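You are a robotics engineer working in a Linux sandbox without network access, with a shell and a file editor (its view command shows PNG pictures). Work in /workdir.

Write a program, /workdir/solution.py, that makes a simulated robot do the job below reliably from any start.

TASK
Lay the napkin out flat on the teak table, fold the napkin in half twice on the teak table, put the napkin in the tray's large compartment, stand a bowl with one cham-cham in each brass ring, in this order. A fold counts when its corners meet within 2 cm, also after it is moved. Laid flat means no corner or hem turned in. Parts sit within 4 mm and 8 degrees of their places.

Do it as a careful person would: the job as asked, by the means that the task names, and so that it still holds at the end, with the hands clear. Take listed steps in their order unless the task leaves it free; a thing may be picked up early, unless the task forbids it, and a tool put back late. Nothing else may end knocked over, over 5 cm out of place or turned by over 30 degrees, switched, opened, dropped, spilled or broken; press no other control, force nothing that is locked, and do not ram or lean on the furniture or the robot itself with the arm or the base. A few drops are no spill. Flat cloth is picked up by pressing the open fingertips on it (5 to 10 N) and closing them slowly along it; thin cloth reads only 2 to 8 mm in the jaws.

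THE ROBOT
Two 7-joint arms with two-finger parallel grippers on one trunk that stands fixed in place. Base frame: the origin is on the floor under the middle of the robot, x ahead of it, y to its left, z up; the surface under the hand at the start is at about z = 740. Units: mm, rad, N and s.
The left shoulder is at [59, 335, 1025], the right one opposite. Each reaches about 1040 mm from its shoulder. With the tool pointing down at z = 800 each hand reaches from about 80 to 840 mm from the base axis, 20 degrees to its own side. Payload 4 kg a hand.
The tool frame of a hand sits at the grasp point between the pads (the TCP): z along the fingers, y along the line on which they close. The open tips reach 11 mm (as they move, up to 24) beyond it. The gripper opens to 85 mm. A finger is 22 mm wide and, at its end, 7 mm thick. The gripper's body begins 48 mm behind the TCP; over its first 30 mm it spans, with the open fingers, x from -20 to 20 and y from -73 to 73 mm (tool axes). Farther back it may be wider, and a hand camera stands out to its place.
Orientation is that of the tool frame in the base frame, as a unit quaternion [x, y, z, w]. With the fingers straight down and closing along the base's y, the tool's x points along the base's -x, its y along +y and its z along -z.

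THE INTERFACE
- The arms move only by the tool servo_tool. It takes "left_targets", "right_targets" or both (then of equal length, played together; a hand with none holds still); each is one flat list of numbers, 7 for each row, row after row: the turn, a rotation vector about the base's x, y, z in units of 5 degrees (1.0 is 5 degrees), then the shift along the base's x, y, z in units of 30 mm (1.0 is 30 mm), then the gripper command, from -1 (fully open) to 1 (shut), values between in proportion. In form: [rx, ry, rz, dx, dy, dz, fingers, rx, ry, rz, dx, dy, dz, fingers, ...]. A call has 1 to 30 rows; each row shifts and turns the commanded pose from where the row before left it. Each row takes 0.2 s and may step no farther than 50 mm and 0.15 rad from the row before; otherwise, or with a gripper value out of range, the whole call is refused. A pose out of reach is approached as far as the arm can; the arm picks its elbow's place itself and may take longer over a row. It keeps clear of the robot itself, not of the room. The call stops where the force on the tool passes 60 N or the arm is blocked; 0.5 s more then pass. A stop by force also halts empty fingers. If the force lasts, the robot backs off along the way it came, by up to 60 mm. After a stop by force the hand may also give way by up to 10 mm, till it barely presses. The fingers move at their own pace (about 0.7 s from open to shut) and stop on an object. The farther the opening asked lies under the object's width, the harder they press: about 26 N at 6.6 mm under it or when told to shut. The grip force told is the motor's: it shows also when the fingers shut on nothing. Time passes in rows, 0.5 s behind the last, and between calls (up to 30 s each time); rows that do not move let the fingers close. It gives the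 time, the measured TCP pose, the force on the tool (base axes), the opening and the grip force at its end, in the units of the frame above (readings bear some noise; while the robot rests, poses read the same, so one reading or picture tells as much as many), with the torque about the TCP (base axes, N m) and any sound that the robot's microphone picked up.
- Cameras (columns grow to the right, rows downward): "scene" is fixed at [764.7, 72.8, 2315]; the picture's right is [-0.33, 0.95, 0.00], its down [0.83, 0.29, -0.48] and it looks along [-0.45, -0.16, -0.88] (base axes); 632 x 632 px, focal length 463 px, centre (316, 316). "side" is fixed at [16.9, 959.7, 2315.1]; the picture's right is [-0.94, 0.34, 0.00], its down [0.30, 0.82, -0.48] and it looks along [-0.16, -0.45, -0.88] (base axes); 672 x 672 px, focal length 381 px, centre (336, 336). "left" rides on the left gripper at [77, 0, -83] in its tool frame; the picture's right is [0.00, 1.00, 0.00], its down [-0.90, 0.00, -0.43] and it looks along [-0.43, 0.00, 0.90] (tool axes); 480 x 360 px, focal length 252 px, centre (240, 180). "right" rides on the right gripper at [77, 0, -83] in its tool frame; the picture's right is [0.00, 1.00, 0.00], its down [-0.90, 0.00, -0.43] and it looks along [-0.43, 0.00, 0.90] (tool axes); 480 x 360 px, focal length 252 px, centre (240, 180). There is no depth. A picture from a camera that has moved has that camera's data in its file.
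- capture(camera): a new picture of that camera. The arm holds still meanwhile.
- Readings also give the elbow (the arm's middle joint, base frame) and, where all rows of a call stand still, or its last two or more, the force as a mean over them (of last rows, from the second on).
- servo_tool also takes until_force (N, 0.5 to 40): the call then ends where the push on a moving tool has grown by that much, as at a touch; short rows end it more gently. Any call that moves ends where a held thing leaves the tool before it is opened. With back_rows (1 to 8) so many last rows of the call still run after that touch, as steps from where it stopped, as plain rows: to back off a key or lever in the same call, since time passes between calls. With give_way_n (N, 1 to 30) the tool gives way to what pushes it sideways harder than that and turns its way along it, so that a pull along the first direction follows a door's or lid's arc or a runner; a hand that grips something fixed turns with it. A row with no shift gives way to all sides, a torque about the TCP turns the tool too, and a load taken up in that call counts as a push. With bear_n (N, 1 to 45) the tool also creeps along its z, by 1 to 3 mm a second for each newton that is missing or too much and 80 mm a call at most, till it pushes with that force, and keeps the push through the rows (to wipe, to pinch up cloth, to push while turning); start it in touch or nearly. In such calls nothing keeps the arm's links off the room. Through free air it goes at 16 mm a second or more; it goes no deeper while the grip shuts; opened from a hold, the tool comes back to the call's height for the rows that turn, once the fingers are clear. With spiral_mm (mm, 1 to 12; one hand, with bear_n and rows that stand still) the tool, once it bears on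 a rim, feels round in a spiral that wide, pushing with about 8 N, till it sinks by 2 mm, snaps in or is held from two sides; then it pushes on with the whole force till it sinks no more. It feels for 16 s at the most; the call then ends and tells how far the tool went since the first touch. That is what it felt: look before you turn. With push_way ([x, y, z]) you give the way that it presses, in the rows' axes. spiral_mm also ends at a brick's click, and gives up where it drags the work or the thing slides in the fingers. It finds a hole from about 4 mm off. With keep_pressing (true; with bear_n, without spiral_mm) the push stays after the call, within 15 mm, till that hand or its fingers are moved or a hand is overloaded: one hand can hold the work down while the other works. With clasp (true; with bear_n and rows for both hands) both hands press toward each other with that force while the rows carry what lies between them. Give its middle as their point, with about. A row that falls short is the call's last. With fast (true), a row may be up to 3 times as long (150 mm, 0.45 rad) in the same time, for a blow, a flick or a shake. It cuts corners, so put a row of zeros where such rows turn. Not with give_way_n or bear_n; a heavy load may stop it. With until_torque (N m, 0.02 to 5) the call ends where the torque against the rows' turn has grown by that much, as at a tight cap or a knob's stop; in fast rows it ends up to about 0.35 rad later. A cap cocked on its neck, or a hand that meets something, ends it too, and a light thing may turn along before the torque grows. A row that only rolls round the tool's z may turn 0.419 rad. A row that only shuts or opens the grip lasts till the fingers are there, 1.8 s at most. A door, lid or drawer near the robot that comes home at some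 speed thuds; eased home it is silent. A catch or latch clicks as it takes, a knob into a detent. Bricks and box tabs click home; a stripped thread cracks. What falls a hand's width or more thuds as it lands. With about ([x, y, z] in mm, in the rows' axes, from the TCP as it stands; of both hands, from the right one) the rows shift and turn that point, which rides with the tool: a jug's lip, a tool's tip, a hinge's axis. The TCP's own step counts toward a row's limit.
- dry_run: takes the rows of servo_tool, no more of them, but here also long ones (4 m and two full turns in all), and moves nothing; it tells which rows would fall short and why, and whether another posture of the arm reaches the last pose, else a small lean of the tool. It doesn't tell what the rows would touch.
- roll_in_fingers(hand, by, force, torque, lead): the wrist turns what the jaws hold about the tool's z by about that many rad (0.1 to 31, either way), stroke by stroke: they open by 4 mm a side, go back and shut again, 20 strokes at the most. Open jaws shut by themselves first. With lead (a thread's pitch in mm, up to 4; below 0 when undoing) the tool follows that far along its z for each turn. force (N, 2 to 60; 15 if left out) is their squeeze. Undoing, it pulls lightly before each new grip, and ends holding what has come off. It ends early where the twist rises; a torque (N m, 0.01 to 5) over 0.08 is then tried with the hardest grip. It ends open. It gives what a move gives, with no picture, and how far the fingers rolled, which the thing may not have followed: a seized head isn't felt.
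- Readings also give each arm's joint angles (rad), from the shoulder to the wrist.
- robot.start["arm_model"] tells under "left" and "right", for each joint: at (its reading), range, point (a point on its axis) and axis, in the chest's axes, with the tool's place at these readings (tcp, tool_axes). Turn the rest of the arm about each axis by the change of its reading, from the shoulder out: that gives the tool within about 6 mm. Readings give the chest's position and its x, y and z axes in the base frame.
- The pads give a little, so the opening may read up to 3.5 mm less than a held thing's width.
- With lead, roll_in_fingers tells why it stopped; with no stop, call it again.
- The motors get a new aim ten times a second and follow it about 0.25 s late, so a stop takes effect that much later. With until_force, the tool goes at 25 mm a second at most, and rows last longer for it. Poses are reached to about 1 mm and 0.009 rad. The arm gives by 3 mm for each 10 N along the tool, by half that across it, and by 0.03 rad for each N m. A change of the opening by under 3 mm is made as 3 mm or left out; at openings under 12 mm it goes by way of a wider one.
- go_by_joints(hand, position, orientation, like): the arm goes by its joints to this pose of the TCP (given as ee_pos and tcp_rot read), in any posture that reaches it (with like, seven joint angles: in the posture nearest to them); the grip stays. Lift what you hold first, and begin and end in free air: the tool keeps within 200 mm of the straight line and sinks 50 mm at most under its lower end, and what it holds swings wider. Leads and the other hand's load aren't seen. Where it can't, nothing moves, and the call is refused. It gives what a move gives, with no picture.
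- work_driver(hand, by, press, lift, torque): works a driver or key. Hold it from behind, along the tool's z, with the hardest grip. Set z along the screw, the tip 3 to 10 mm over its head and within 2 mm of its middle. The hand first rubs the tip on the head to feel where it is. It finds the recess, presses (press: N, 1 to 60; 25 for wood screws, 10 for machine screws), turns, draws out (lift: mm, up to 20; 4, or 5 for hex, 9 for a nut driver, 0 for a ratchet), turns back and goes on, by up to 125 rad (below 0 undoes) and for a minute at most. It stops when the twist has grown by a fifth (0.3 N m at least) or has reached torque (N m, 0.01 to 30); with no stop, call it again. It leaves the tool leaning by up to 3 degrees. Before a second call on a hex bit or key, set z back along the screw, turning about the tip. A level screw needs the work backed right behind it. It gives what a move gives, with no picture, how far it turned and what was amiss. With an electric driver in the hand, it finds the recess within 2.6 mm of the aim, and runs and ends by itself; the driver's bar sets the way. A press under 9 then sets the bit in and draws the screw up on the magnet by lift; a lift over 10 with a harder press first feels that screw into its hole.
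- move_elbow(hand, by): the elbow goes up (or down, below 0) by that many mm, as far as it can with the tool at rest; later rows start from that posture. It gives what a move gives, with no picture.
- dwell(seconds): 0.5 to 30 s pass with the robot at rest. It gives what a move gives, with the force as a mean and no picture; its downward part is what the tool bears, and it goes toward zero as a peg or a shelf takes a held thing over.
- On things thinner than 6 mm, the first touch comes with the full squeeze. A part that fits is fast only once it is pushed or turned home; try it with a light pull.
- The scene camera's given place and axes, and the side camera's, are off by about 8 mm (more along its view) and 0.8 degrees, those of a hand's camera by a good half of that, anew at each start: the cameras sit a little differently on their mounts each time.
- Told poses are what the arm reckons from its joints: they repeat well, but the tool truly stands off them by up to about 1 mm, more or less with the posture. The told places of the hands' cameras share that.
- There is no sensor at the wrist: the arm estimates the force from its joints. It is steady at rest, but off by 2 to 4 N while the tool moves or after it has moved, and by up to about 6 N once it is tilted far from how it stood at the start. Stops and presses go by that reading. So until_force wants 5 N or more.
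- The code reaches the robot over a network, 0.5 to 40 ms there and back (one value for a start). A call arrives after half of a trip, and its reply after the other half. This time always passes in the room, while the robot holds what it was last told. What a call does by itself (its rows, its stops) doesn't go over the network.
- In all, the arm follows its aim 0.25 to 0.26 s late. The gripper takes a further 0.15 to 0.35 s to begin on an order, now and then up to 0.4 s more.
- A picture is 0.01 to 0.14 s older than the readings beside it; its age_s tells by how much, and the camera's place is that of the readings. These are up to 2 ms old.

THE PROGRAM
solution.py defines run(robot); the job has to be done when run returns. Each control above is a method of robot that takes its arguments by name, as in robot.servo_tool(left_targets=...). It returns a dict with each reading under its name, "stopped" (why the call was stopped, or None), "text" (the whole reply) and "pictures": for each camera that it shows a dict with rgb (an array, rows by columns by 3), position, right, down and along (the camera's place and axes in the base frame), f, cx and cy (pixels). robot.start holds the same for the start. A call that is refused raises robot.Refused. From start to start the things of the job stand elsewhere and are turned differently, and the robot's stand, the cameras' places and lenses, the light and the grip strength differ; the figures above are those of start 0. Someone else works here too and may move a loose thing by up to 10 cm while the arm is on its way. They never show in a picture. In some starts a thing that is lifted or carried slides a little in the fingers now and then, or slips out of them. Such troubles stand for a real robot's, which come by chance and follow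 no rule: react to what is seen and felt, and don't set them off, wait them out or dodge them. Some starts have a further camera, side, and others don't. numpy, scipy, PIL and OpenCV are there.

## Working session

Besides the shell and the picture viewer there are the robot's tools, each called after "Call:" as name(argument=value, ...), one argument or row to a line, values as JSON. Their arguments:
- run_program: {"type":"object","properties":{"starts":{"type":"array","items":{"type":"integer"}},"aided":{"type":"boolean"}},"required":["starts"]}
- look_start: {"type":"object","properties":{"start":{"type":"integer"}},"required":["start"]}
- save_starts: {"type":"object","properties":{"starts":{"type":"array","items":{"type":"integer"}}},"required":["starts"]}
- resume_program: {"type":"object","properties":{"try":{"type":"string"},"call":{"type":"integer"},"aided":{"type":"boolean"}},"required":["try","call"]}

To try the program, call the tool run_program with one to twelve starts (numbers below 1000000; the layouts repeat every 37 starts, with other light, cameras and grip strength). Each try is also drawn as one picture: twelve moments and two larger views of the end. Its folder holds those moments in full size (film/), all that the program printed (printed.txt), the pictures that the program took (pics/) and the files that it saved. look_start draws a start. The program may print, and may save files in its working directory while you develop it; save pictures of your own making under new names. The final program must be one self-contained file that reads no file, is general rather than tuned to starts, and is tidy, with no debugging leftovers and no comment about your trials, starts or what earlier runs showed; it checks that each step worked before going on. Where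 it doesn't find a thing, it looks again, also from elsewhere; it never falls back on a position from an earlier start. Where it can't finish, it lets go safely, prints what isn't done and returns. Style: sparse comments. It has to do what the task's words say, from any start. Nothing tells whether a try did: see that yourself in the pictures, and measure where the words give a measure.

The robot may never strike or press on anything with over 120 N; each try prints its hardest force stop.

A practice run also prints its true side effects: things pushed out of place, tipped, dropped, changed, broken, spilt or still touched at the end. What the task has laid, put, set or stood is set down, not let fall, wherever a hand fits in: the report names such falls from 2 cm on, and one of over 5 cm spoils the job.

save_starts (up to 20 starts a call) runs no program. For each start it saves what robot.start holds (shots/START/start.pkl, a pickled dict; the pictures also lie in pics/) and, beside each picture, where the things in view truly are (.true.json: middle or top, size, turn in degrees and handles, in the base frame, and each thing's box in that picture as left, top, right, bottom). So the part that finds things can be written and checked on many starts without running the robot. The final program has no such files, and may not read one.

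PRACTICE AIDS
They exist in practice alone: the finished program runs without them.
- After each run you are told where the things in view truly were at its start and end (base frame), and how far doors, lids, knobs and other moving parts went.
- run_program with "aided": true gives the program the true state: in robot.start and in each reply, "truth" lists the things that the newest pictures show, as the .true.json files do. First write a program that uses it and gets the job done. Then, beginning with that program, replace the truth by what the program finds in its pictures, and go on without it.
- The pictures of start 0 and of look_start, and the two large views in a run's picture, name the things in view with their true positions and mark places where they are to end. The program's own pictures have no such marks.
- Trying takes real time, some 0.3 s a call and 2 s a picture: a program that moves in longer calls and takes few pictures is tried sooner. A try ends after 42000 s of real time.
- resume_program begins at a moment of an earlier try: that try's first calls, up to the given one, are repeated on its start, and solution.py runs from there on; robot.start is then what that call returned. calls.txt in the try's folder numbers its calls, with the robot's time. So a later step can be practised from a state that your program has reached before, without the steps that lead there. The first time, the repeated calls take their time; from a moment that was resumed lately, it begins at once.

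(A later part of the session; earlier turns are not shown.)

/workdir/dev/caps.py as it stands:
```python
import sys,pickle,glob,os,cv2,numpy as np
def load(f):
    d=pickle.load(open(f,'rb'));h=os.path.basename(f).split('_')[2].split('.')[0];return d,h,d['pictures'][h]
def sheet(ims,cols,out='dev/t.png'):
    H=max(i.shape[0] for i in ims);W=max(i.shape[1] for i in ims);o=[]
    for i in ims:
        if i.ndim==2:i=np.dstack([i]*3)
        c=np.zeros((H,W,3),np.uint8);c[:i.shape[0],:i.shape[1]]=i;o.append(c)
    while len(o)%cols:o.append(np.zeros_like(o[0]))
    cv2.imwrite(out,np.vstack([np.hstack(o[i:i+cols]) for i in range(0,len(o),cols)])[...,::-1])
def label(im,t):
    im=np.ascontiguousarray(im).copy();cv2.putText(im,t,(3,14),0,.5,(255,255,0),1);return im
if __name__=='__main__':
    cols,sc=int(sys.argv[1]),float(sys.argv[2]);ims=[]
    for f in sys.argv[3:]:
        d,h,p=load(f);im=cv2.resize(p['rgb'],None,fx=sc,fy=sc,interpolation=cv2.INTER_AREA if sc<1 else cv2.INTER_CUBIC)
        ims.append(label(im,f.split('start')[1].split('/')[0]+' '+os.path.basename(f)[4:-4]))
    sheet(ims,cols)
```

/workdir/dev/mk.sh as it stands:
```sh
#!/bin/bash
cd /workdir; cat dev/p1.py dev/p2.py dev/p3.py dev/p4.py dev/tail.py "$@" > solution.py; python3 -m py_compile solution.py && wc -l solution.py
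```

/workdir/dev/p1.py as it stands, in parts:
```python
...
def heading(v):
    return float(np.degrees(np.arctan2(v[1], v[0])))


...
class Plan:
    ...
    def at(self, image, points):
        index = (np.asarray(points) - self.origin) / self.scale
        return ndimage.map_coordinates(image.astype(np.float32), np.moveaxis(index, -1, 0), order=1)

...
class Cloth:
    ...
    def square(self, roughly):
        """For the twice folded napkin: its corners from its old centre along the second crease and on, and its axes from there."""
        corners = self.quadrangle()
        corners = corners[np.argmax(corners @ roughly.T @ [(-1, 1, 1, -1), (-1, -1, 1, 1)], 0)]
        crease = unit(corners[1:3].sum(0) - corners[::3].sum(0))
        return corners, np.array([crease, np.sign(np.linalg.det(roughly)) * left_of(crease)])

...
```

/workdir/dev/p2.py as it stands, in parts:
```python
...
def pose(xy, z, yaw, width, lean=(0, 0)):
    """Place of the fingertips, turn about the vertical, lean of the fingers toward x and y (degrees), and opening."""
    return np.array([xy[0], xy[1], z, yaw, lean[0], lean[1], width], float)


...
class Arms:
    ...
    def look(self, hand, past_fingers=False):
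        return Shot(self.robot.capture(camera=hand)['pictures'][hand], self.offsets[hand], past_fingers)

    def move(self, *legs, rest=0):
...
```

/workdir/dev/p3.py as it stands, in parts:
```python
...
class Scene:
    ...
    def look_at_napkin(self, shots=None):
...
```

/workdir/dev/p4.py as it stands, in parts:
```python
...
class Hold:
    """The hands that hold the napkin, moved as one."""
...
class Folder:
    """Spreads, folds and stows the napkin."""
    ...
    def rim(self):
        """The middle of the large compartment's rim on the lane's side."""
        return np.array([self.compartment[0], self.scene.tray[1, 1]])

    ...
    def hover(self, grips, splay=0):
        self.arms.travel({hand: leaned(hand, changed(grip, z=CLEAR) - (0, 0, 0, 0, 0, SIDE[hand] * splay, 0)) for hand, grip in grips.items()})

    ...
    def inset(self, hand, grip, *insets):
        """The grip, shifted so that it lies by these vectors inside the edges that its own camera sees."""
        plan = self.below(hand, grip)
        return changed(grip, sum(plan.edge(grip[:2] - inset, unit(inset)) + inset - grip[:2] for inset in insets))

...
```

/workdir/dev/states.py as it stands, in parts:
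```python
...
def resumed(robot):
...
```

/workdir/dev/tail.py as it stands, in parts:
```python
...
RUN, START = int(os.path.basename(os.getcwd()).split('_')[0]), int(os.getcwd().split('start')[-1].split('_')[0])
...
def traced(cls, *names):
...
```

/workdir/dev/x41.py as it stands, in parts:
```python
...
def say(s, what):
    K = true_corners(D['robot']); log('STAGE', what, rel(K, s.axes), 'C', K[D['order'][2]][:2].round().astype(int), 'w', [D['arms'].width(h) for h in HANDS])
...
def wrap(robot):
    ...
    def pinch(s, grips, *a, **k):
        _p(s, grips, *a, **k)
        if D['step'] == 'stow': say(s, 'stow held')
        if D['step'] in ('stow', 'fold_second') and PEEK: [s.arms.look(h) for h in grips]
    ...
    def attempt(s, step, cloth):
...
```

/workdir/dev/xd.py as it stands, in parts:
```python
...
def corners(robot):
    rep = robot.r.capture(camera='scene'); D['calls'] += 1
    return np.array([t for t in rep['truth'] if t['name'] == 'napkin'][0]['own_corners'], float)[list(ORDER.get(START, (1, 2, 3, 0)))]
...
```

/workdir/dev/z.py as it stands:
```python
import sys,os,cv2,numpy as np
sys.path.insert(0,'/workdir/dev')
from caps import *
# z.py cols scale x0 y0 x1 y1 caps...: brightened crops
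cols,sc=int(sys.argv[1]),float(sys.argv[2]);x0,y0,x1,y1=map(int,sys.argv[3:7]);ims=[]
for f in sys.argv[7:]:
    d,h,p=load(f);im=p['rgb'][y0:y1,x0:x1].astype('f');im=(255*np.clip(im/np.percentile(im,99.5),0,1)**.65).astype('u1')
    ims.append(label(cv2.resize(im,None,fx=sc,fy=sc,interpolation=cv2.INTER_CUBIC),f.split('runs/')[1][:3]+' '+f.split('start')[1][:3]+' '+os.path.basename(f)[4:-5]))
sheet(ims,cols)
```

View /workdir/dev/t.png

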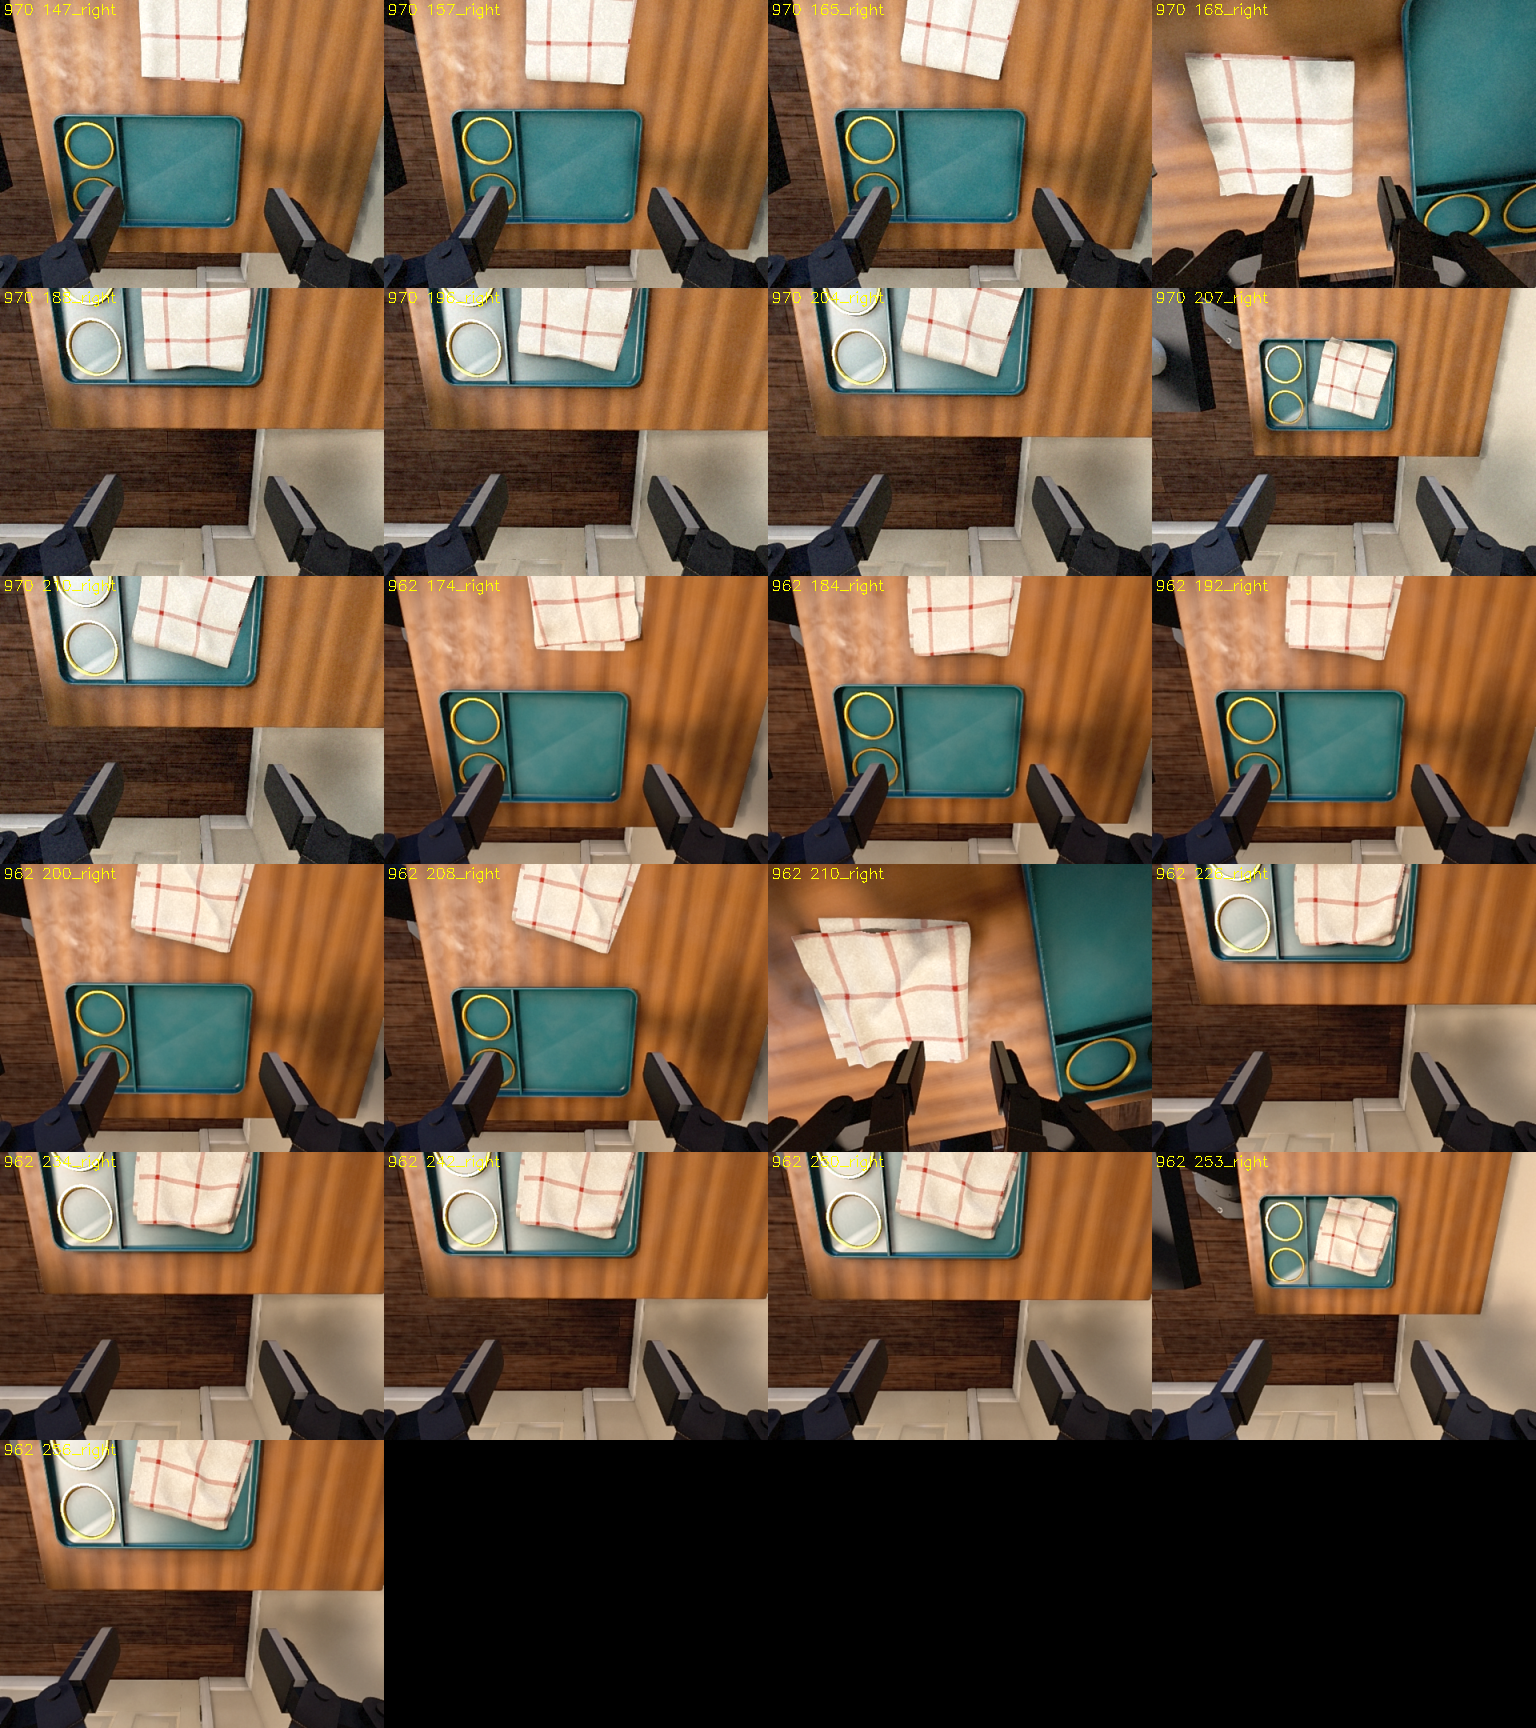

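```bash
cd /workdir; cat dev/b.sh; for r in 109 111; do for d in runs/${r}_start*; do echo "== $d"; grep -hE "RESULT (second|align|smooth|stow)|STAGE stow" $d/log.txt | sed 's/^ *//; s/RESULT //; s/  */ /g' | cut -c1-130; done; done
```

```text
#!/bin/bash
cd /workdir; for d in runs/$1_*; do echo "== ${d##*start} $(grep -c '> spread' $d/log.txt) spreads $(grep -h ORDER $d/log.txt | tr -d ' ' | tr '\n' ' ')"; grep -hE "${2:-RESULT|TROUB|Error}" $d/log.txt | sed 's/^ *//; s/RESULT //; s/STAGE /  /; s/  */ /g; s/\[ /[/g' | cut -c1-120 | head -${3:-12}; done
== runs/109_start888
second max 18 A [ 9 -15] B [12 -9] D [-5 -9] z [4 3 2 1] short [0 8] rect [163 168] v -5
align max 19 A [ 10 -16] B [12 -9] D [-5 -9] z [4 3 2 1] short [ 0 11] rect [161 170] v 89
smooth max 17 A [ 7 -6] B [12 -8] D [-5 -9] z [3 1 2 1] short [0 1] rect [156 171] v 93
STAGE stow held max 18 A [ 7 -5] B [12 -8] D [-6 -9] z [4 2 1 0] C [655 -29] w [69.6, 3.5]
stow max 33 A [ 18 -26] B [ 20 -25] D [-6 -4] z [6 5 8 7] short [ 0 15] rect [158 179] v 91
smooth max 32 A [ 14 -16] B [ 20 -23] D [-6 -5] z [5 5 8 7] short [ 0 13] rect [157 179] v 94
smooth max 33 A [ 14 -15] B [ 20 -23] D [-7 -4] z [5 5 8 7] short [ 0 12] rect [157 178] v 99
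== runs/109_start889
second max 30 A [ 1 -15] B [ 5 -1] D [-20 -4] z [18 12 2 0] short [7 7] rect [162 165] v 0
align max 31 A [ 1 -16] B [ 5 -1] D [-21 -4] z [17 11 2 0] short [7 8] rect [162 168] v 88
stow max 31 A [ 6 -8] B [6 0] D [-23 -4] z [10 7 3 1] short [6 8] rect [157 169] v 87
stow max 31 A [ 6 -8] B [6 0] D [-24 -4] z [10 7 3 1] short [ 3 11] rect [155 168] v 88
STAGE stow held max 31 A [ 4 -8] B [5 0] D [-25 -5] z [9 3 0 0] C [569 15] w [69.5, 2.0]
stow max 46 A [ 9 -24] B [ 9 -11] D [-24 6] z [16 11 6 5] short [ 3 23] rect [159 182] v 95
smooth max 38 A [ 6 -14] B [ 9 -11] D [-24 6] z [16 10 6 5] short [ 6 18] rect [155 174] v 89
smooth max 38 A [ 6 -13] B [ 8 -11] D [-24 7] z [16 10 6 5] short [ 5 17] rect [155 175] v 85
== runs/109_start890
second max 21 A [13 -5] B [16 6] D [-1 -4] z [8 3 1 1] short [ 8 15] rect [168 172] v 8
align max 20 A [15 -6] B [16 6] D [-1 -5] z [6 1 1 1] short [ 5 14] rect [161 173] v 88
smooth max 22 A [12 10] B [18 4] D [-2 -5] z [2 1 1 1] short [9 4] rect [161 173] v 81
STAGE stow held max 22 A [10 13] B [16 7] D [-1 -5] z [5 1 0 0] C [ 480 -134] w [70.3, 12.0]
stow max 21 A [15 5] B [18 4] D [-3 -1] z [7 5 5 5] short [7 0] rect [156 176] v 92
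== runs/109_start892
second max 27 A [ 10 -25] B [ 6 -12] D [ -3 -10] z [2 4 1 1] short [ 0 16] rect [164 165] v -3
align max 26 A [ 8 -25] B [ 6 -11] D [-4 -9] z [2 3 1 1] short [ 0 16] rect [162 167] v 89
smooth max 14 A [ 6 -13] B [ 6 -10] D [-4 -9] z [3 2 1 1] short [0 6] rect [161 169] v 91
STAGE stow held max 14 A [ 6 -13] B [ 6 -9] D [-4 -9] z [3 3 2 0] C [605 -29] w [69.9, 2.1]
stow max 25 A [ -1 -25] B [ -2 -17] D [-5 -4] z [8 7 5 5] short [ 0 20] rect [162 166] v 93
smooth max 21 A [ -2 -21] B [ -1 -16] D [-5 -4] z [8 7 5 5] short [ 1 16] rect [160 165] v 95
smooth max 21 A [ -3 -21] B [ -2 -17] D [-4 -3] z [8 7 5 5] short [ 1 16] rect [160 166] v 97
== runs/109_start894
second max 20 A [ 13 -10] B [13 -5] D [-6 -9] z [9 1 2 1] short [0 4] rect [162 173] v -9
align max 19 A [12 -9] B [12 -5] D [-5 -8] z [9 1 3 1] short [0 6] rect [161 172] v 85
STAGE stow held max 19 A [ 11 -10] B [12 -7] D [-7 -8] z [2 1 1 0] C [ 657 -137] w [69.5, 1.6]
stow max 15 A [ 9 -9] B [ 8 -4] D [-5 -7] z [12 6 8 6] short [0 7] rect [159 171] v 90
== runs/109_start898
second max 34 A [ 6 -32] B [ 7 -11] D [ 2 -7] z [ 7 19 1 1] short [ 5 21] rect [163 167] v -4
align max 35 A [ 7 -34] B [ 8 -12] D [ 1 -7] z [ 7 18 1 1] short [ 7 24] rect [164 167] v 84
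smooth max 26 A [ 6 -25] B [ 8 -11] D [ 2 -7] z [ 7 18 1 1] short [ 7 20] rect [162 167] v 78
smooth max 22 A [ 4 -20] B [ 7 -11] D [ 1 -7] z [ 8 18 1 1] short [ 7 16] rect [161 166] v 73
STAGE stow held max 21 A [ 7 -20] B [10 -5] D [ 3 -7] z [3 5 1 0] C [439 -2] w [70.7, 8.7]
stow max 34 A [ 11 -30] B [ 10 -11] D [ 1 -4] z [18 19 5 5] short [ 4 33] rect [162 170] v 86
smooth max 26 A [ 9 -23] B [ 11 -11] D [ 1 -4] z [13 19 5 5] short [ 7 24] rect [163 170] v 82
smooth max 24 A [ 7 -22] B [10 -9] D [ 1 -4] z [12 18 5 5] short [ 8 22] rect [163 170] v 79
== runs/109_start899
second max 20 A [ 12 -16] B [11 -3] D [ -4 -11] z [4 4 2 1] short [0 6] rect [164 171] v -1
align max 19 A [ 13 -14] B [11 -1] D [ -2 -10] z [4 4 2 1] short [ 0 11] rect [166 170] v 86
smooth max 17 A [ 7 -2] B [11 -2] D [ -4 -11] z [4 1 2 1] short [0 0] rect [159 170] v 90
STAGE stow held max 18 A [ 9 -1] B [12 0] D [ -2 -10] z [3 1 1 0] C [712 -83] w [69.5, 2.3]
stow max 30 A [ 13 -26] B [ 8 -2] D [-5 -4] z [7 5 6 5] short [ 0 19] rect [163 174] v 92
smooth max 18 A [ 10 -14] B [ 8 -3] D [-5 -4] z [6 5 6 5] short [ 0 13] rect [165 170] v 97
smooth max 13 A [ 7 -9] B [ 8 -2] D [-5 -4] z [7 5 6 5] short [0 9] rect [162 168] v 99
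== runs/109_start901
== runs/109_start902
second max 23 A [ 11 -11] B [12 -2] D [-7 -8] z [14 2 2 1] short [0 5] rect [166 174] v -5
align max 23 A [ 9 -12] B [11 -2] D [-8 -7] z [15 2 3 1] short [0 5] rect [162 173] v 89
STAGE stow held max 21 A [10 -9] B [12 -1] D [-8 -7] z [4 1 1 0] C [651 -43] w [70.8, 3.2]
stow max 29 A [ 15 -22] B [10 -2] D [-7 -5] z [12 6 7 5] short [ 0 18] rect [159 178] v 90
smooth max 20 A [ 11 -10] B [10 -1] D [-7 -5] z [13 6 7 5] short [1 6] rect [161 175] v 93
== runs/109_start903
second max 19 A [ 6 -14] B [ 7 -12] D [-4 -9] z [11 9 1 1] short [0 8] rect [165 167] v -5
align max 18 A [ 6 -14] B [ 7 -12] D [-4 -8] z [11 9 1 1] short [ 0 11] rect [162 168] v 90
smooth max 23 A [-2 7] B [ 7 -10] D [-4 -8] z [16 4 1 1] short [7 0] rect [158 169] v 92
STAGE stow held max 22 A [-2 10] B [ 8 -10] D [-4 -9] z [3 1 0 0] C [601 -34] w [69.5, 2.9]
stow max 19 A [ 8 -9] B [ 9 -17] D [-5 -5] z [11 7 6 5] short [0 9] rect [151 172] v 90
smooth max 19 A [ 9 -6] B [ 9 -17] D [-5 -5] z [11 6 6 5] short [0 5] rect [153 171] v 93
== runs/109_start909
== runs/109_start912
second max 41 A [ 11 -35] B [ 15 -38] D [ 2 -10] z [18 6 1 1] short [ 6 31] rect [167 171] v 6
align max 41 A [ 11 -35] B [ 13 -38] D [ 2 -10] z [19 7 1 1] short [ 4 30] rect [166 167] v 91
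smooth max 40 A [ 10 -24] B [ 14 -37] D [ 2 -10] z [19 4 1 1] short [ 6 22] rect [167 168] v 95
smooth max 39 A [ 8 -20] B [ 14 -36] D [ 2 -10] z [22 6 1 1] short [10 17] rect [168 168] v 106
STAGE stow held max 39 A [ 12 -16] B [ 20 -33] D [ 3 -9] z [2 2 2 0] C [529 108] w [70.0, 1.7]
stow max 45 A [ 19 -40] B [ 15 -40] D [ 6 -6] z [13 10 5 5] short [0 0] rect [169 181] v 91
== runs/111_start926
second max 19 A [ -8 -16] B [-9 -7] D [ -2 -12] z [ 9 14 1 1] short [ 9 13] rect [160 164] v -2
align max 19 A [ -5 -17] B [-7 -6] D [ -3 -11] z [ 9 14 1 1] short [ 8 15] rect [161 166] v 86
smooth max 15 A [-8 -5] B [-7 -5] D [ -3 -11] z [13 12 1 1] short [11 4] rect [160 162] v 80
STAGE stow held max 11 A [-7 -4] B [-7 -2] D [ -2 -11] z [2 1 1 0] C [574 30] w [69.6, 10.8]
stow max 19 A [ -2 -18] B [-7 -3] D [-3 -9] z [11 15 5 5] short [ 4 20] rect [163 165] v 88
smooth max 13 A [ -4 -11] B [-7 -3] D [-3 -9] z [12 15 5 5] short [ 8 13] rect [163 168] v 84
smooth max 13 A [ -5 -10] B [-8 -4] D [ -4 -10] z [12 15 5 5] short [ 9 12] rect [163 170] v 81
smooth max 19 A [-7 -4] B [-12 3] D [-5 -3] z [18 20 5 5] short [ 8 10] rect [162 171] v 77
== runs/111_start928
second max 33 A [-15 21] B [-12 22] D [-1 -7] z [13 13 4 2] short [18 6] rect [165 172] v 3
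align max 32 A [-14 21] B [-11 22] D [-1 -6] z [14 14 4 2] short [18 4] rect [167 167] v 90
STAGE stow held max 33 A [-14 23] B [-11 25] D [-1 -6] z [3 2 0 1] C [520 -6] w [70.0, 3.2]
stow max 21 A [-10 13] B [-9 15] D [-1 -3] z [13 13 7 6] short [15 7] rect [159 167] v 97
== runs/111_start930
second max 59 A [-7 -3] B [-34 -47] D [ -6 -10] z [5 8 1 1] short [12 3] rect [161 164] v -5
align max 60 A [-6 -5] B [-32 -50] D [-4 -9] z [6 9 1 1] short [9 4] rect [157 163] v 88
STAGE stow held max 57 A [-8 -2] B [-32 -47] D [-4 -9] z [2 9 1 0] C [510 -40] w [69.5, 11.5]
stow max 51 A [ 1 -20] B [-34 -37] D [-5 -7] z [17 11 5 5] short [ 4 18] rect [162 163] v 89
smooth max 51 A [ -1 -14] B [-36 -35] D [-6 -7] z [21 10 5 5] short [ 5 14] rect [162 163] v 86
smooth max 50 A [ -3 -10] B [-36 -35] D [-6 -6] z [19 11 5 5] short [9 9] rect [160 163] v 83
== runs/111_start932
second max 11 A [-5 -7] B [-10 2] D [-8 -7] z [7 2 1 1] short [3 0] rect [161 163] v -2
align max 12 A [-5 -7] B [-9 2] D [-8 -7] z [8 2 1 1] short [3 2] rect [161 164] v 90
STAGE stow held max 11 A [-5 -7] B [-9 1] D [-8 -7] z [2 1 1 0] C [513 10] w [71.3, 2.0]
stow max 30 A [ -5 -30] B [-16 -8] D [-7 -4] z [8 7 5 5] short [ 5 23] rect [166 170] v 97
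smooth max 24 A [ -8 -22] B [-16 -8] D [-7 -4] z [8 7 5 5] short [ 6 17] rect [164 170] v 98
smooth max 20 A [-10 -17] B [-16 -8] D [-7 -4] z [7 7 5 5] short [10 12] rect [161 170] v 98
smooth max 20 A [-11 -16] B [-16 -7] D [-7 -4] z [7 7 5 5] short [10 11] rect [161 169] v 99
== runs/111_start934
second max 32 A [-15 21] B [-14 27] D [-6 -4] z [10 1 1 1] short [19 5] rect [165 169] v -1
align max 30 A [-16 21] B [-14 26] D [-7 -3] z [10 1 1 1] short [18 5] rect [168 170] v 90
STAGE stow held max 31 A [-15 21] B [-14 27] D [-7 -3] z [4 1 1 0] C [351 41] w [69.8, 6.1]
stow max 23 A [-10 14] B [-12 20] D [-5 -1] z [12 5 6 5] short [15 6] rect [162 168] v 82
== runs/111_start937
second max 36 A [-18 22] B [-17 26] D [-2 -7] z [4 4 3 3] short [20 9] rect [169 173] v 1
align max 36 A [-18 22] B [-18 26] D [-2 -6] z [4 4 2 2] short [19 9] rect [171 173] v 89
smooth max 42 A [-18 33] B [-15 29] D [-2 -6] z [4 3 2 2] short [19 5] rect [172 174] v 83
STAGE stow held max 42 A [-23 29] B [-19 26] D [-1 -7] z [1 0 1 2] C [457 -87] w [70.3, 3.6]
stow max 31 A [-15 27] B [-15 25] D [-1 4] z [9 8 7 7] short [19 5] rect [164 173] v 84
== runs/111_start938
second max 35 A [-16 2] B [-1 25] D [-7 -9] z [24 4 2 1] short [11 4] rect [163 178] v 0
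align max 36 A [-16 3] B [-1 27] D [-8 -8] z [22 4 2 1] short [ 8 11] rect [165 177] v 89
smooth max 35 A [-16 12] B [ 0 25] D [-7 -9] z [19 3 2 1] short [9 3] rect [166 176] v 92
STAGE stow held max 35 A [-17 16] B [-2 26] D [-7 -9] z [1 3 0 0] C [708 307] w [69.8, 1.4]
stow max 32 A [-2 -7] B [-7 22] D [-5 -6] z [10 21 6 5] short [ 0 25] rect [165 185] v 96
smooth max 30 A [-2 -7] B [-7 18] D [-6 -6] z [10 22 6 5] short [ 0 24] rect [165 183] v 98
smooth max 22 A [ 0 -5] B [-4 8] D [-5 -5] z [17 23 6 5] short [0 9] rect [164 179] v 100
== runs/111_start941
== runs/111_start942
== runs/111_start943
== runs/111_start948
second max 16 A [-11 5] B [-10 7] D [-5 -8] z [4 3 2 1] short [9 0] rect [160 161] v -1
align max 15 A [-12 6] B [-10 7] D [-6 -7] z [3 2 2 1] short [5 0] rect [157 162] v 90
STAGE stow held max 16 A [-11 5] B [-10 7] D [-5 -8] z [4 2 0 0] C [719 202] w [70.1, 3.1]
stow max 9 A [-9 1] B [-9 2] D [-6 -4] z [7 6 5 5] short [6 0] rect [163 175] v 92
== runs/111_start952
second max 15 A [-9 5] B [-8 7] D [-5 -8] z [2 1 2 1] short [10 0] rect [161 164] v 0
align max 15 A [-9 5] B [-8 7] D [-5 -8] z [3 1 2 1] short [5 1] rect [158 166] v 89
STAGE stow held max 16 A [-6 6] B [-8 9] D [-5 -7] z [1 0 0 0] C [ 575 -249] w [70.4, 3.2]
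stow max 22 A [ 3 -15] B [-7 5] D [-5 -5] z [6 6 6 5] short [ 0 19] rect [164 167] v 98
smooth max 20 A [ 1 -12] B [-8 6] D [-5 -6] z [6 6 5 5] short [ 0 16] rect [163 167] v 101
smooth max 17 A [ -1 -10] B [-8 5] D [-6 -6] z [6 6 5 5] short [ 0 12] rect [163 166] v 104
smooth max 17 A [ -1 -11] B [-9 3] D [-6 -6] z [11 5 5 5] short [ 0 11] rect [161 167] v 107
```

```bash
cd /workdir; cat dev/x48.py; cat dev/emb.py; cat dev/x45.py; ls runs/109_start899/state* runs/111_start932/state* runs/111_start952/state* runs/111_start938/state*; ls runs | grep ^110; nproc
```

```text
def trial(robot):
    scene, folder = resumed(robot)
    wrap(robot); arms = folder.arms
    def see(w): say(folder, w); arms.look('right')
    def go(s, hold, end):
        see('dragged')
        arms.move(dict(hold.at(end, 14, 24), rows=2), {}, {}); see('opened')
        arms.move(hold.at(end - (0, 8), 22, 24, step=8)); see('tip1')
        arms.move(hold.at(end - (0, 22), 28, 24, step=8)); see('tip2')
        arms.move(hold.at(end - (0, 22), 70, 24)); see('up')
    Folder.let_crease_go = go
    cloth = scene.look_at_napkin()
    cloth = folder.tidy(folder.attempt(folder.stow, cloth))
# usage: emb.py state.pkl... -> dev/states.py  (states as literals, keyed by (start, call))
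import sys,pickle,base64,re
out={}
for f in sys.argv[1:]:
    s=int(f.split('start')[1].split('/')[0]);out[s]=base64.b64encode(open(f,'rb').read()).decode()
open('/workdir/dev/states.py','w').write('STATES = '+repr(out)+'''
def resumed(robot):
    import base64
    d = pickle.loads(base64.b64decode(STATES[START]))
    arms = Arms.__new__(Arms); arms.robot, arms.reading, arms.offsets, arms.pose = robot, dict(robot.start), d['offsets'], d['pose']; D['arms'] = arms; arms.drift, arms.wall = {}, d['table'][1, 0] + 5
    scene = Scene(arms)
    for k in ('table', 'tray', 'plate', 'bowls', 'napkin'): setattr(scene, k, d[k])
    folder = Folder(scene, Server(scene)); D['order'] = d.get('order') or ORDERS.get(START)
    folder.axes = np.array([(0., 1), (1, 0)]) if d.get('axes') is None else d['axes']
    return scene, folder
def side_pose(hand, at, direction, distance=300, lean=60):
    d = way(direction); p = pose((0, 0), 0, nearest([direction + 180 + k * 360 for k in (-1, 0, 1)], 180 * SIDE[hand]), OPEN, lean * d)
    tcp, turn = tool_frame(p)
    p[:3] = at - turn.apply(CAMERA_AT + distance * np.array([-0.174, 0, 0.985])) - tcp
    return p
''')
orders={}
for f in sys.argv[1:]:
    m=re.search(r'ORDER (\[.*?\])',open(f.rsplit('/',1)[0]+'/log.txt').read())
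    if m: orders[int(f.split('start')[1].split('/')[0])]=eval(m[1])
open('/workdir/dev/states.py','a').write('ORDERS = %r\n'%orders)
def trial(robot):
    scene, s = resumed(robot)
    wrap(robot)
    cloth = scene.look_at_napkin(); s.eared = 1
    for k in range(3):
        cloth = s.attempt(s.open_up, cloth)
        if cloth.lies_flat(): break
runs/109_start899/state_105_smooth.pkl
runs/109_start899/state_112_stow.pkl
runs/109_start899/state_134_smooth.pkl
runs/109_start899/state_141_smooth.pkl
runs/109_start899/state_14_spread.pkl
runs/109_start899/state_34_fold_first.pkl
runs/109_start899/state_53_fold_second.pkl
runs/111_start932/state_130_stow.pkl
runs/111_start932/state_152_smooth.pkl
runs/111_start932/state_159_smooth.pkl
runs/111_start932/state_166_smooth.pkl
runs/111_start932/state_31_spread.pkl
runs/111_start932/state_54_fold_first.pkl
runs/111_start932/state_70_fold_second.pkl
runs/111_start938/state_114_smooth.pkl
runs/111_start938/state_121_stow.pkl
runs/111_start938/state_143_smooth.pkl
runs/111_start938/state_150_smooth.pkl
runs/111_start938/state_15_spread.pkl
runs/111_start938/state_35_fold_first.pkl
runs/111_start938/state_54_fold_second.pkl
runs/111_start952/state_111_stow.pkl
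runs/111_start952/state_133_smooth.pkl
runs/111_start952/state_140_smooth.pkl
runs/111_start952/state_147_smooth.pkl
runs/111_start952/state_15_spread.pkl
runs/111_start952/state_35_fold_first.pkl
runs/111_start952/state_51_fold_second.pkl
110_start899
2
```

```bash
cd /workdir; python3 dev/emb.py runs/109_start899/state_112_stow.pkl runs/111_start932/state_130_stow.pkl runs/111_start952/state_111_stow.pkl runs/111_start938/state_121_stow.pkl
cat > dev/x49.py <<'E'
def stow_along(self, cloth):
    W = {113: 46, 114: 30}.get(RUN, 46)
    corners, (crease, across) = cloth.square(self.axes)
    grip = self.grip('right', corners[:2].mean(0) + 11 * across, heading(across) - 180, W)
    self.hover({'right': grip})
    grip = self.inset('right', grip, 11 * across)
    self.pinch({'right': grip})
    self.scene.napkin, self.axes = self.compartment, np.diag([np.sign(crease[0]), 1])
    hold, end = Hold({'right': pose((0, 0), 0, -90, 0)}), self.compartment - (0, 72)
    self.arms.move(hold.at((end[0], self.rim[1]), 42, step=12), hold.at(end + (0, 40), 36, step=16), hold.at(end, 14, step=10))
    say(self, 'dragged'); self.arms.look('right')
    self.arms.move(hold.at(end, 3, step=7), *(hold.at(end, 3, w) for w in range(12, W + 14, 8)), {}, {}, hold.at(end, 50, W + 10, 15))
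    say(self, 'freed'); self.arms.look('right')
stow_along.__name__ = 'stow'
Folder.stow = stow_along; traced(Folder, 'stow')
def trial(robot):
    scene, folder = resumed(robot)
    wrap(robot); arms = folder.arms
    cloth = scene.look_at_napkin(); say(folder, 'before')
    cloth = folder.attempt(folder.stow, cloth)
E
dev/mk.sh dev/states.py dev/x41.py dev/x49.py
```

```text
1739 solution.py
```

Call:
resume_program(
  try="111_start952",
  call=111,
  aided=true,
)

```text
start 952: the program ran to its end; ended at 229 s after 26 calls; force stops 0; side effects: none; picture: runs/113_start952/film.png
truly, at the start (base frame, mm): napkin middle [466.0, -237.0, 766.0], its own corners [[572.0, -249.0, 741.0], [508.0, -166.0, 741.0], [426.0, -141.0, 742.0], [405.0, -351.0, 741.0]], 29% lying open; teak table top [533.0, -242.0, 740.0], turned 90.0 degrees; tray's large compartment top [484.0, -550.0, 744.0], turned 90.0 degrees; steel katori bowl middle [390.0, 132.0, 754.0], turned -50.0 degrees; coconut cham-cham middle [573.0, 38.0, 755.0], turned 169.0 degrees; steel katori bowl middle [392.0, -1.0, 754.0], turned -174.0 degrees; coconut cham-cham middle [562.0, -16.0, 755.0], turned 169.0 degrees; sweets plate middle [567.0, 11.0, 748.0], turned 79.0 degrees; teal tray middle [433.0, -550.0, 749.0], turned -90.0 degrees
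truly, at the end (base frame, mm): napkin middle [481.0, -548.0, 748.0], its own corners [[563.0, -476.0, 746.0], [557.0, -480.0, 745.0], [560.0, -493.0, 747.0], [553.0, -475.0, 746.0]], 26% lying open; teak table top [533.0, -242.0, 740.0], turned 90.0 degrees; tray's large compartment top [484.0, -550.0, 744.0], turned 90.0 degrees; steel katori bowl middle [390.0, 132.0, 754.0], turned -50.0 degrees; coconut cham-cham middle [573.0, 38.0, 755.0], turned 169.0 degrees; steel katori bowl middle [392.0, -1.0, 754.0], turned -174.0 degrees; coconut cham-cham middle [562.0, -16.0, 755.0], turned 169.0 degrees; teal tray middle [433.0, -550.0, 749.0], turned -90.0 degrees; sweets plate middle [567.0, 11.0, 748.0], turned 79.0 degrees
```

```bash
cd /workdir; dev/b.sh 113 "RESULT|STAGE|TROUB|Error"; python3 dev/z.py 3 1 0 0 480 360 runs/113*/cap_00[2-7]*
```

```text
== 952 0 spreads 
 before max 15 A [-9 5] B [-8 7] D [-5 -8] z [3 1 2 1] C [575 -248] w [85.2, 85.2]
 stow held max 15 A [-11 -10] B [-9 4] D [-6 -6] z [4 2 1 1] C [575 -255] w [85.2, 2.0]
 dragged max 20 A [-5 -19] B [-9 0] D [-6 -4] z [7 7 6 5] C [566 -475] w [85.2, 2.0]
 freed max 19 A [-3 -17] B [-10 1] D [-6 -4] z [7 6 6 5] C [563 -476] w [85.2, 55.2]
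stow max 19 A [-2 -17] B [-10 1] D [-6 -4] z [7 6 6 5] short [0 13] rect [159 167] v 88
```

View /workdir/dev/t.png

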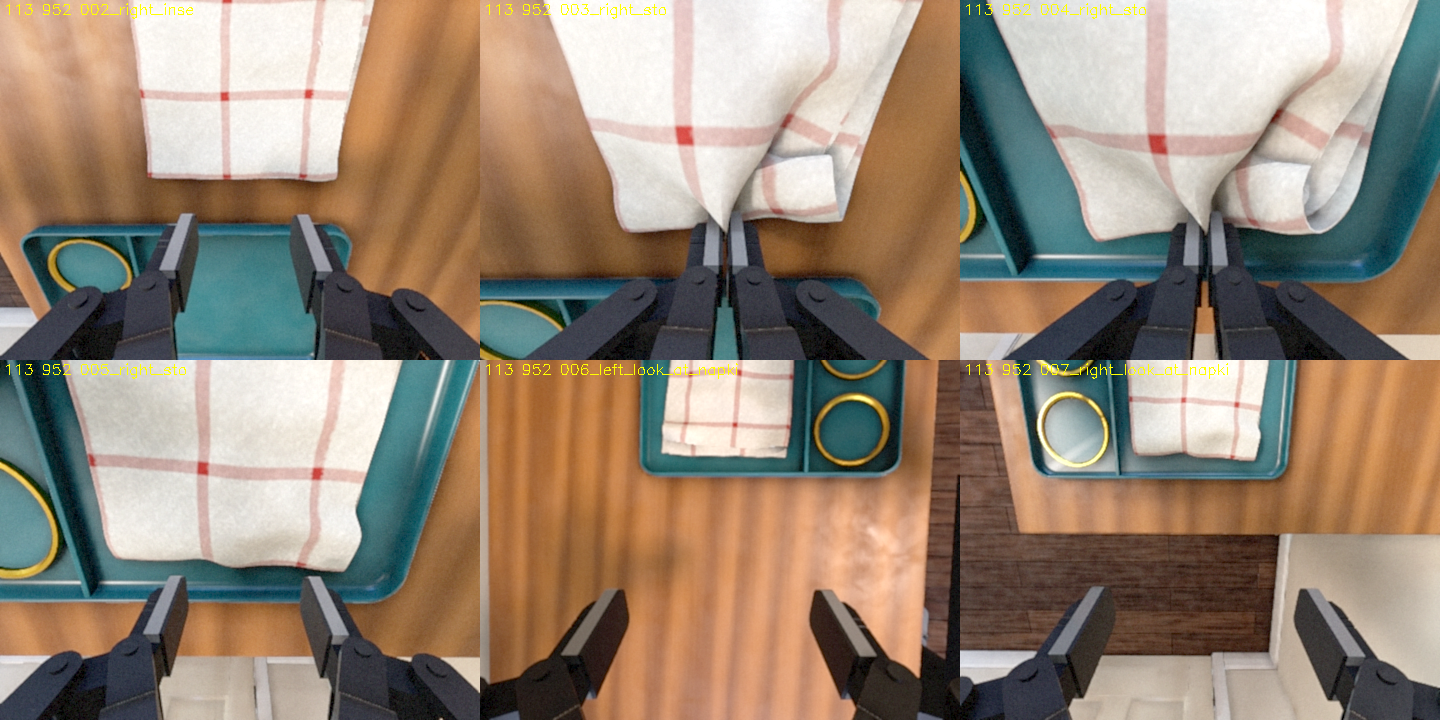

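```bash
cd /workdir; dev/b.sh 110 "RESULT|STAGE|TROUB|Error"; ls runs/110*/cap*; python3 dev/z.py 4 0.8 0 0 480 360 runs/110*/cap_00[2-8]* $(for s in 932 952 938 926 930 948 928 934 937; do ls runs/111_start$s/cap*right_stow.pkl; done)
```

```text
== 899 0 spreads 
 stow held max 18 A [8 -2] B [12 -1] D [-2 -11] z [3 1 1 0] C [712 -82] w [69.9, 2.3]
 dragged max 31 A [15 -27] B [8 -2] D [-5 -4] z [7 5 6 5] C [705 -332] w [69.2, 2.3]
 opened max 31 A [15 -27] B [8 -2] D [-5 -4] z [7 5 6 5] C [705 -332] w [69.2, 24.4]
 tip1 max 31 A [15 -27] B [8 -2] D [-5 -4] z [7 5 6 5] C [705 -332] w [69.2, 24.4]
 tip2 max 31 A [15 -27] B [8 -2] D [-5 -4] z [7 5 6 5] C [705 -332] w [69.2, 24.4]
 up max 31 A [15 -27] B [8 -2] D [-5 -4] z [7 5 6 5] C [705 -332] w [69.2, 24.4]
stow max 31 A [14 -27] B [8 -2] D [-5 -4] z [7 5 6 5] short [0 19] rect [163 175] v 92
smooth max 17 A [10 -13] B [8 -3] D [-4 -4] z [6 5 6 5] short [0 10] rect [163 170] v 96
smooth max 15 A [8 -11] B [8 -3] D [-5 -4] z [6 5 6 5] short [0 10] rect [163 169] v 99
runs/110_start899/cap_000_left_look_at_napkin.pkl
runs/110_start899/cap_001_right_look_at_napkin.pkl
runs/110_start899/cap_002_right_inset.pkl
runs/110_start899/cap_003_right_stow.pkl
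runs/110_start899/cap_004_right_stow.pkl
runs/110_start899/cap_005_right_stow.pkl
runs/110_start899/cap_006_right_stow.pkl
runs/110_start899/cap_007_right_stow.pkl
runs/110_start899/cap_008_right_stow.pkl
runs/110_start899/cap_009_left_look_at_napkin.pkl
runs/110_start899/cap_010_right_look_at_napkin.pkl
runs/110_start899/cap_011_left_look_at_napkin.pkl
runs/110_start899/cap_012_right_look_at_napkin.pkl
runs/110_start899/cap_013_left_look_at_napkin.pkl
runs/110_start899/cap_014_right_look_at_napkin.pkl
```

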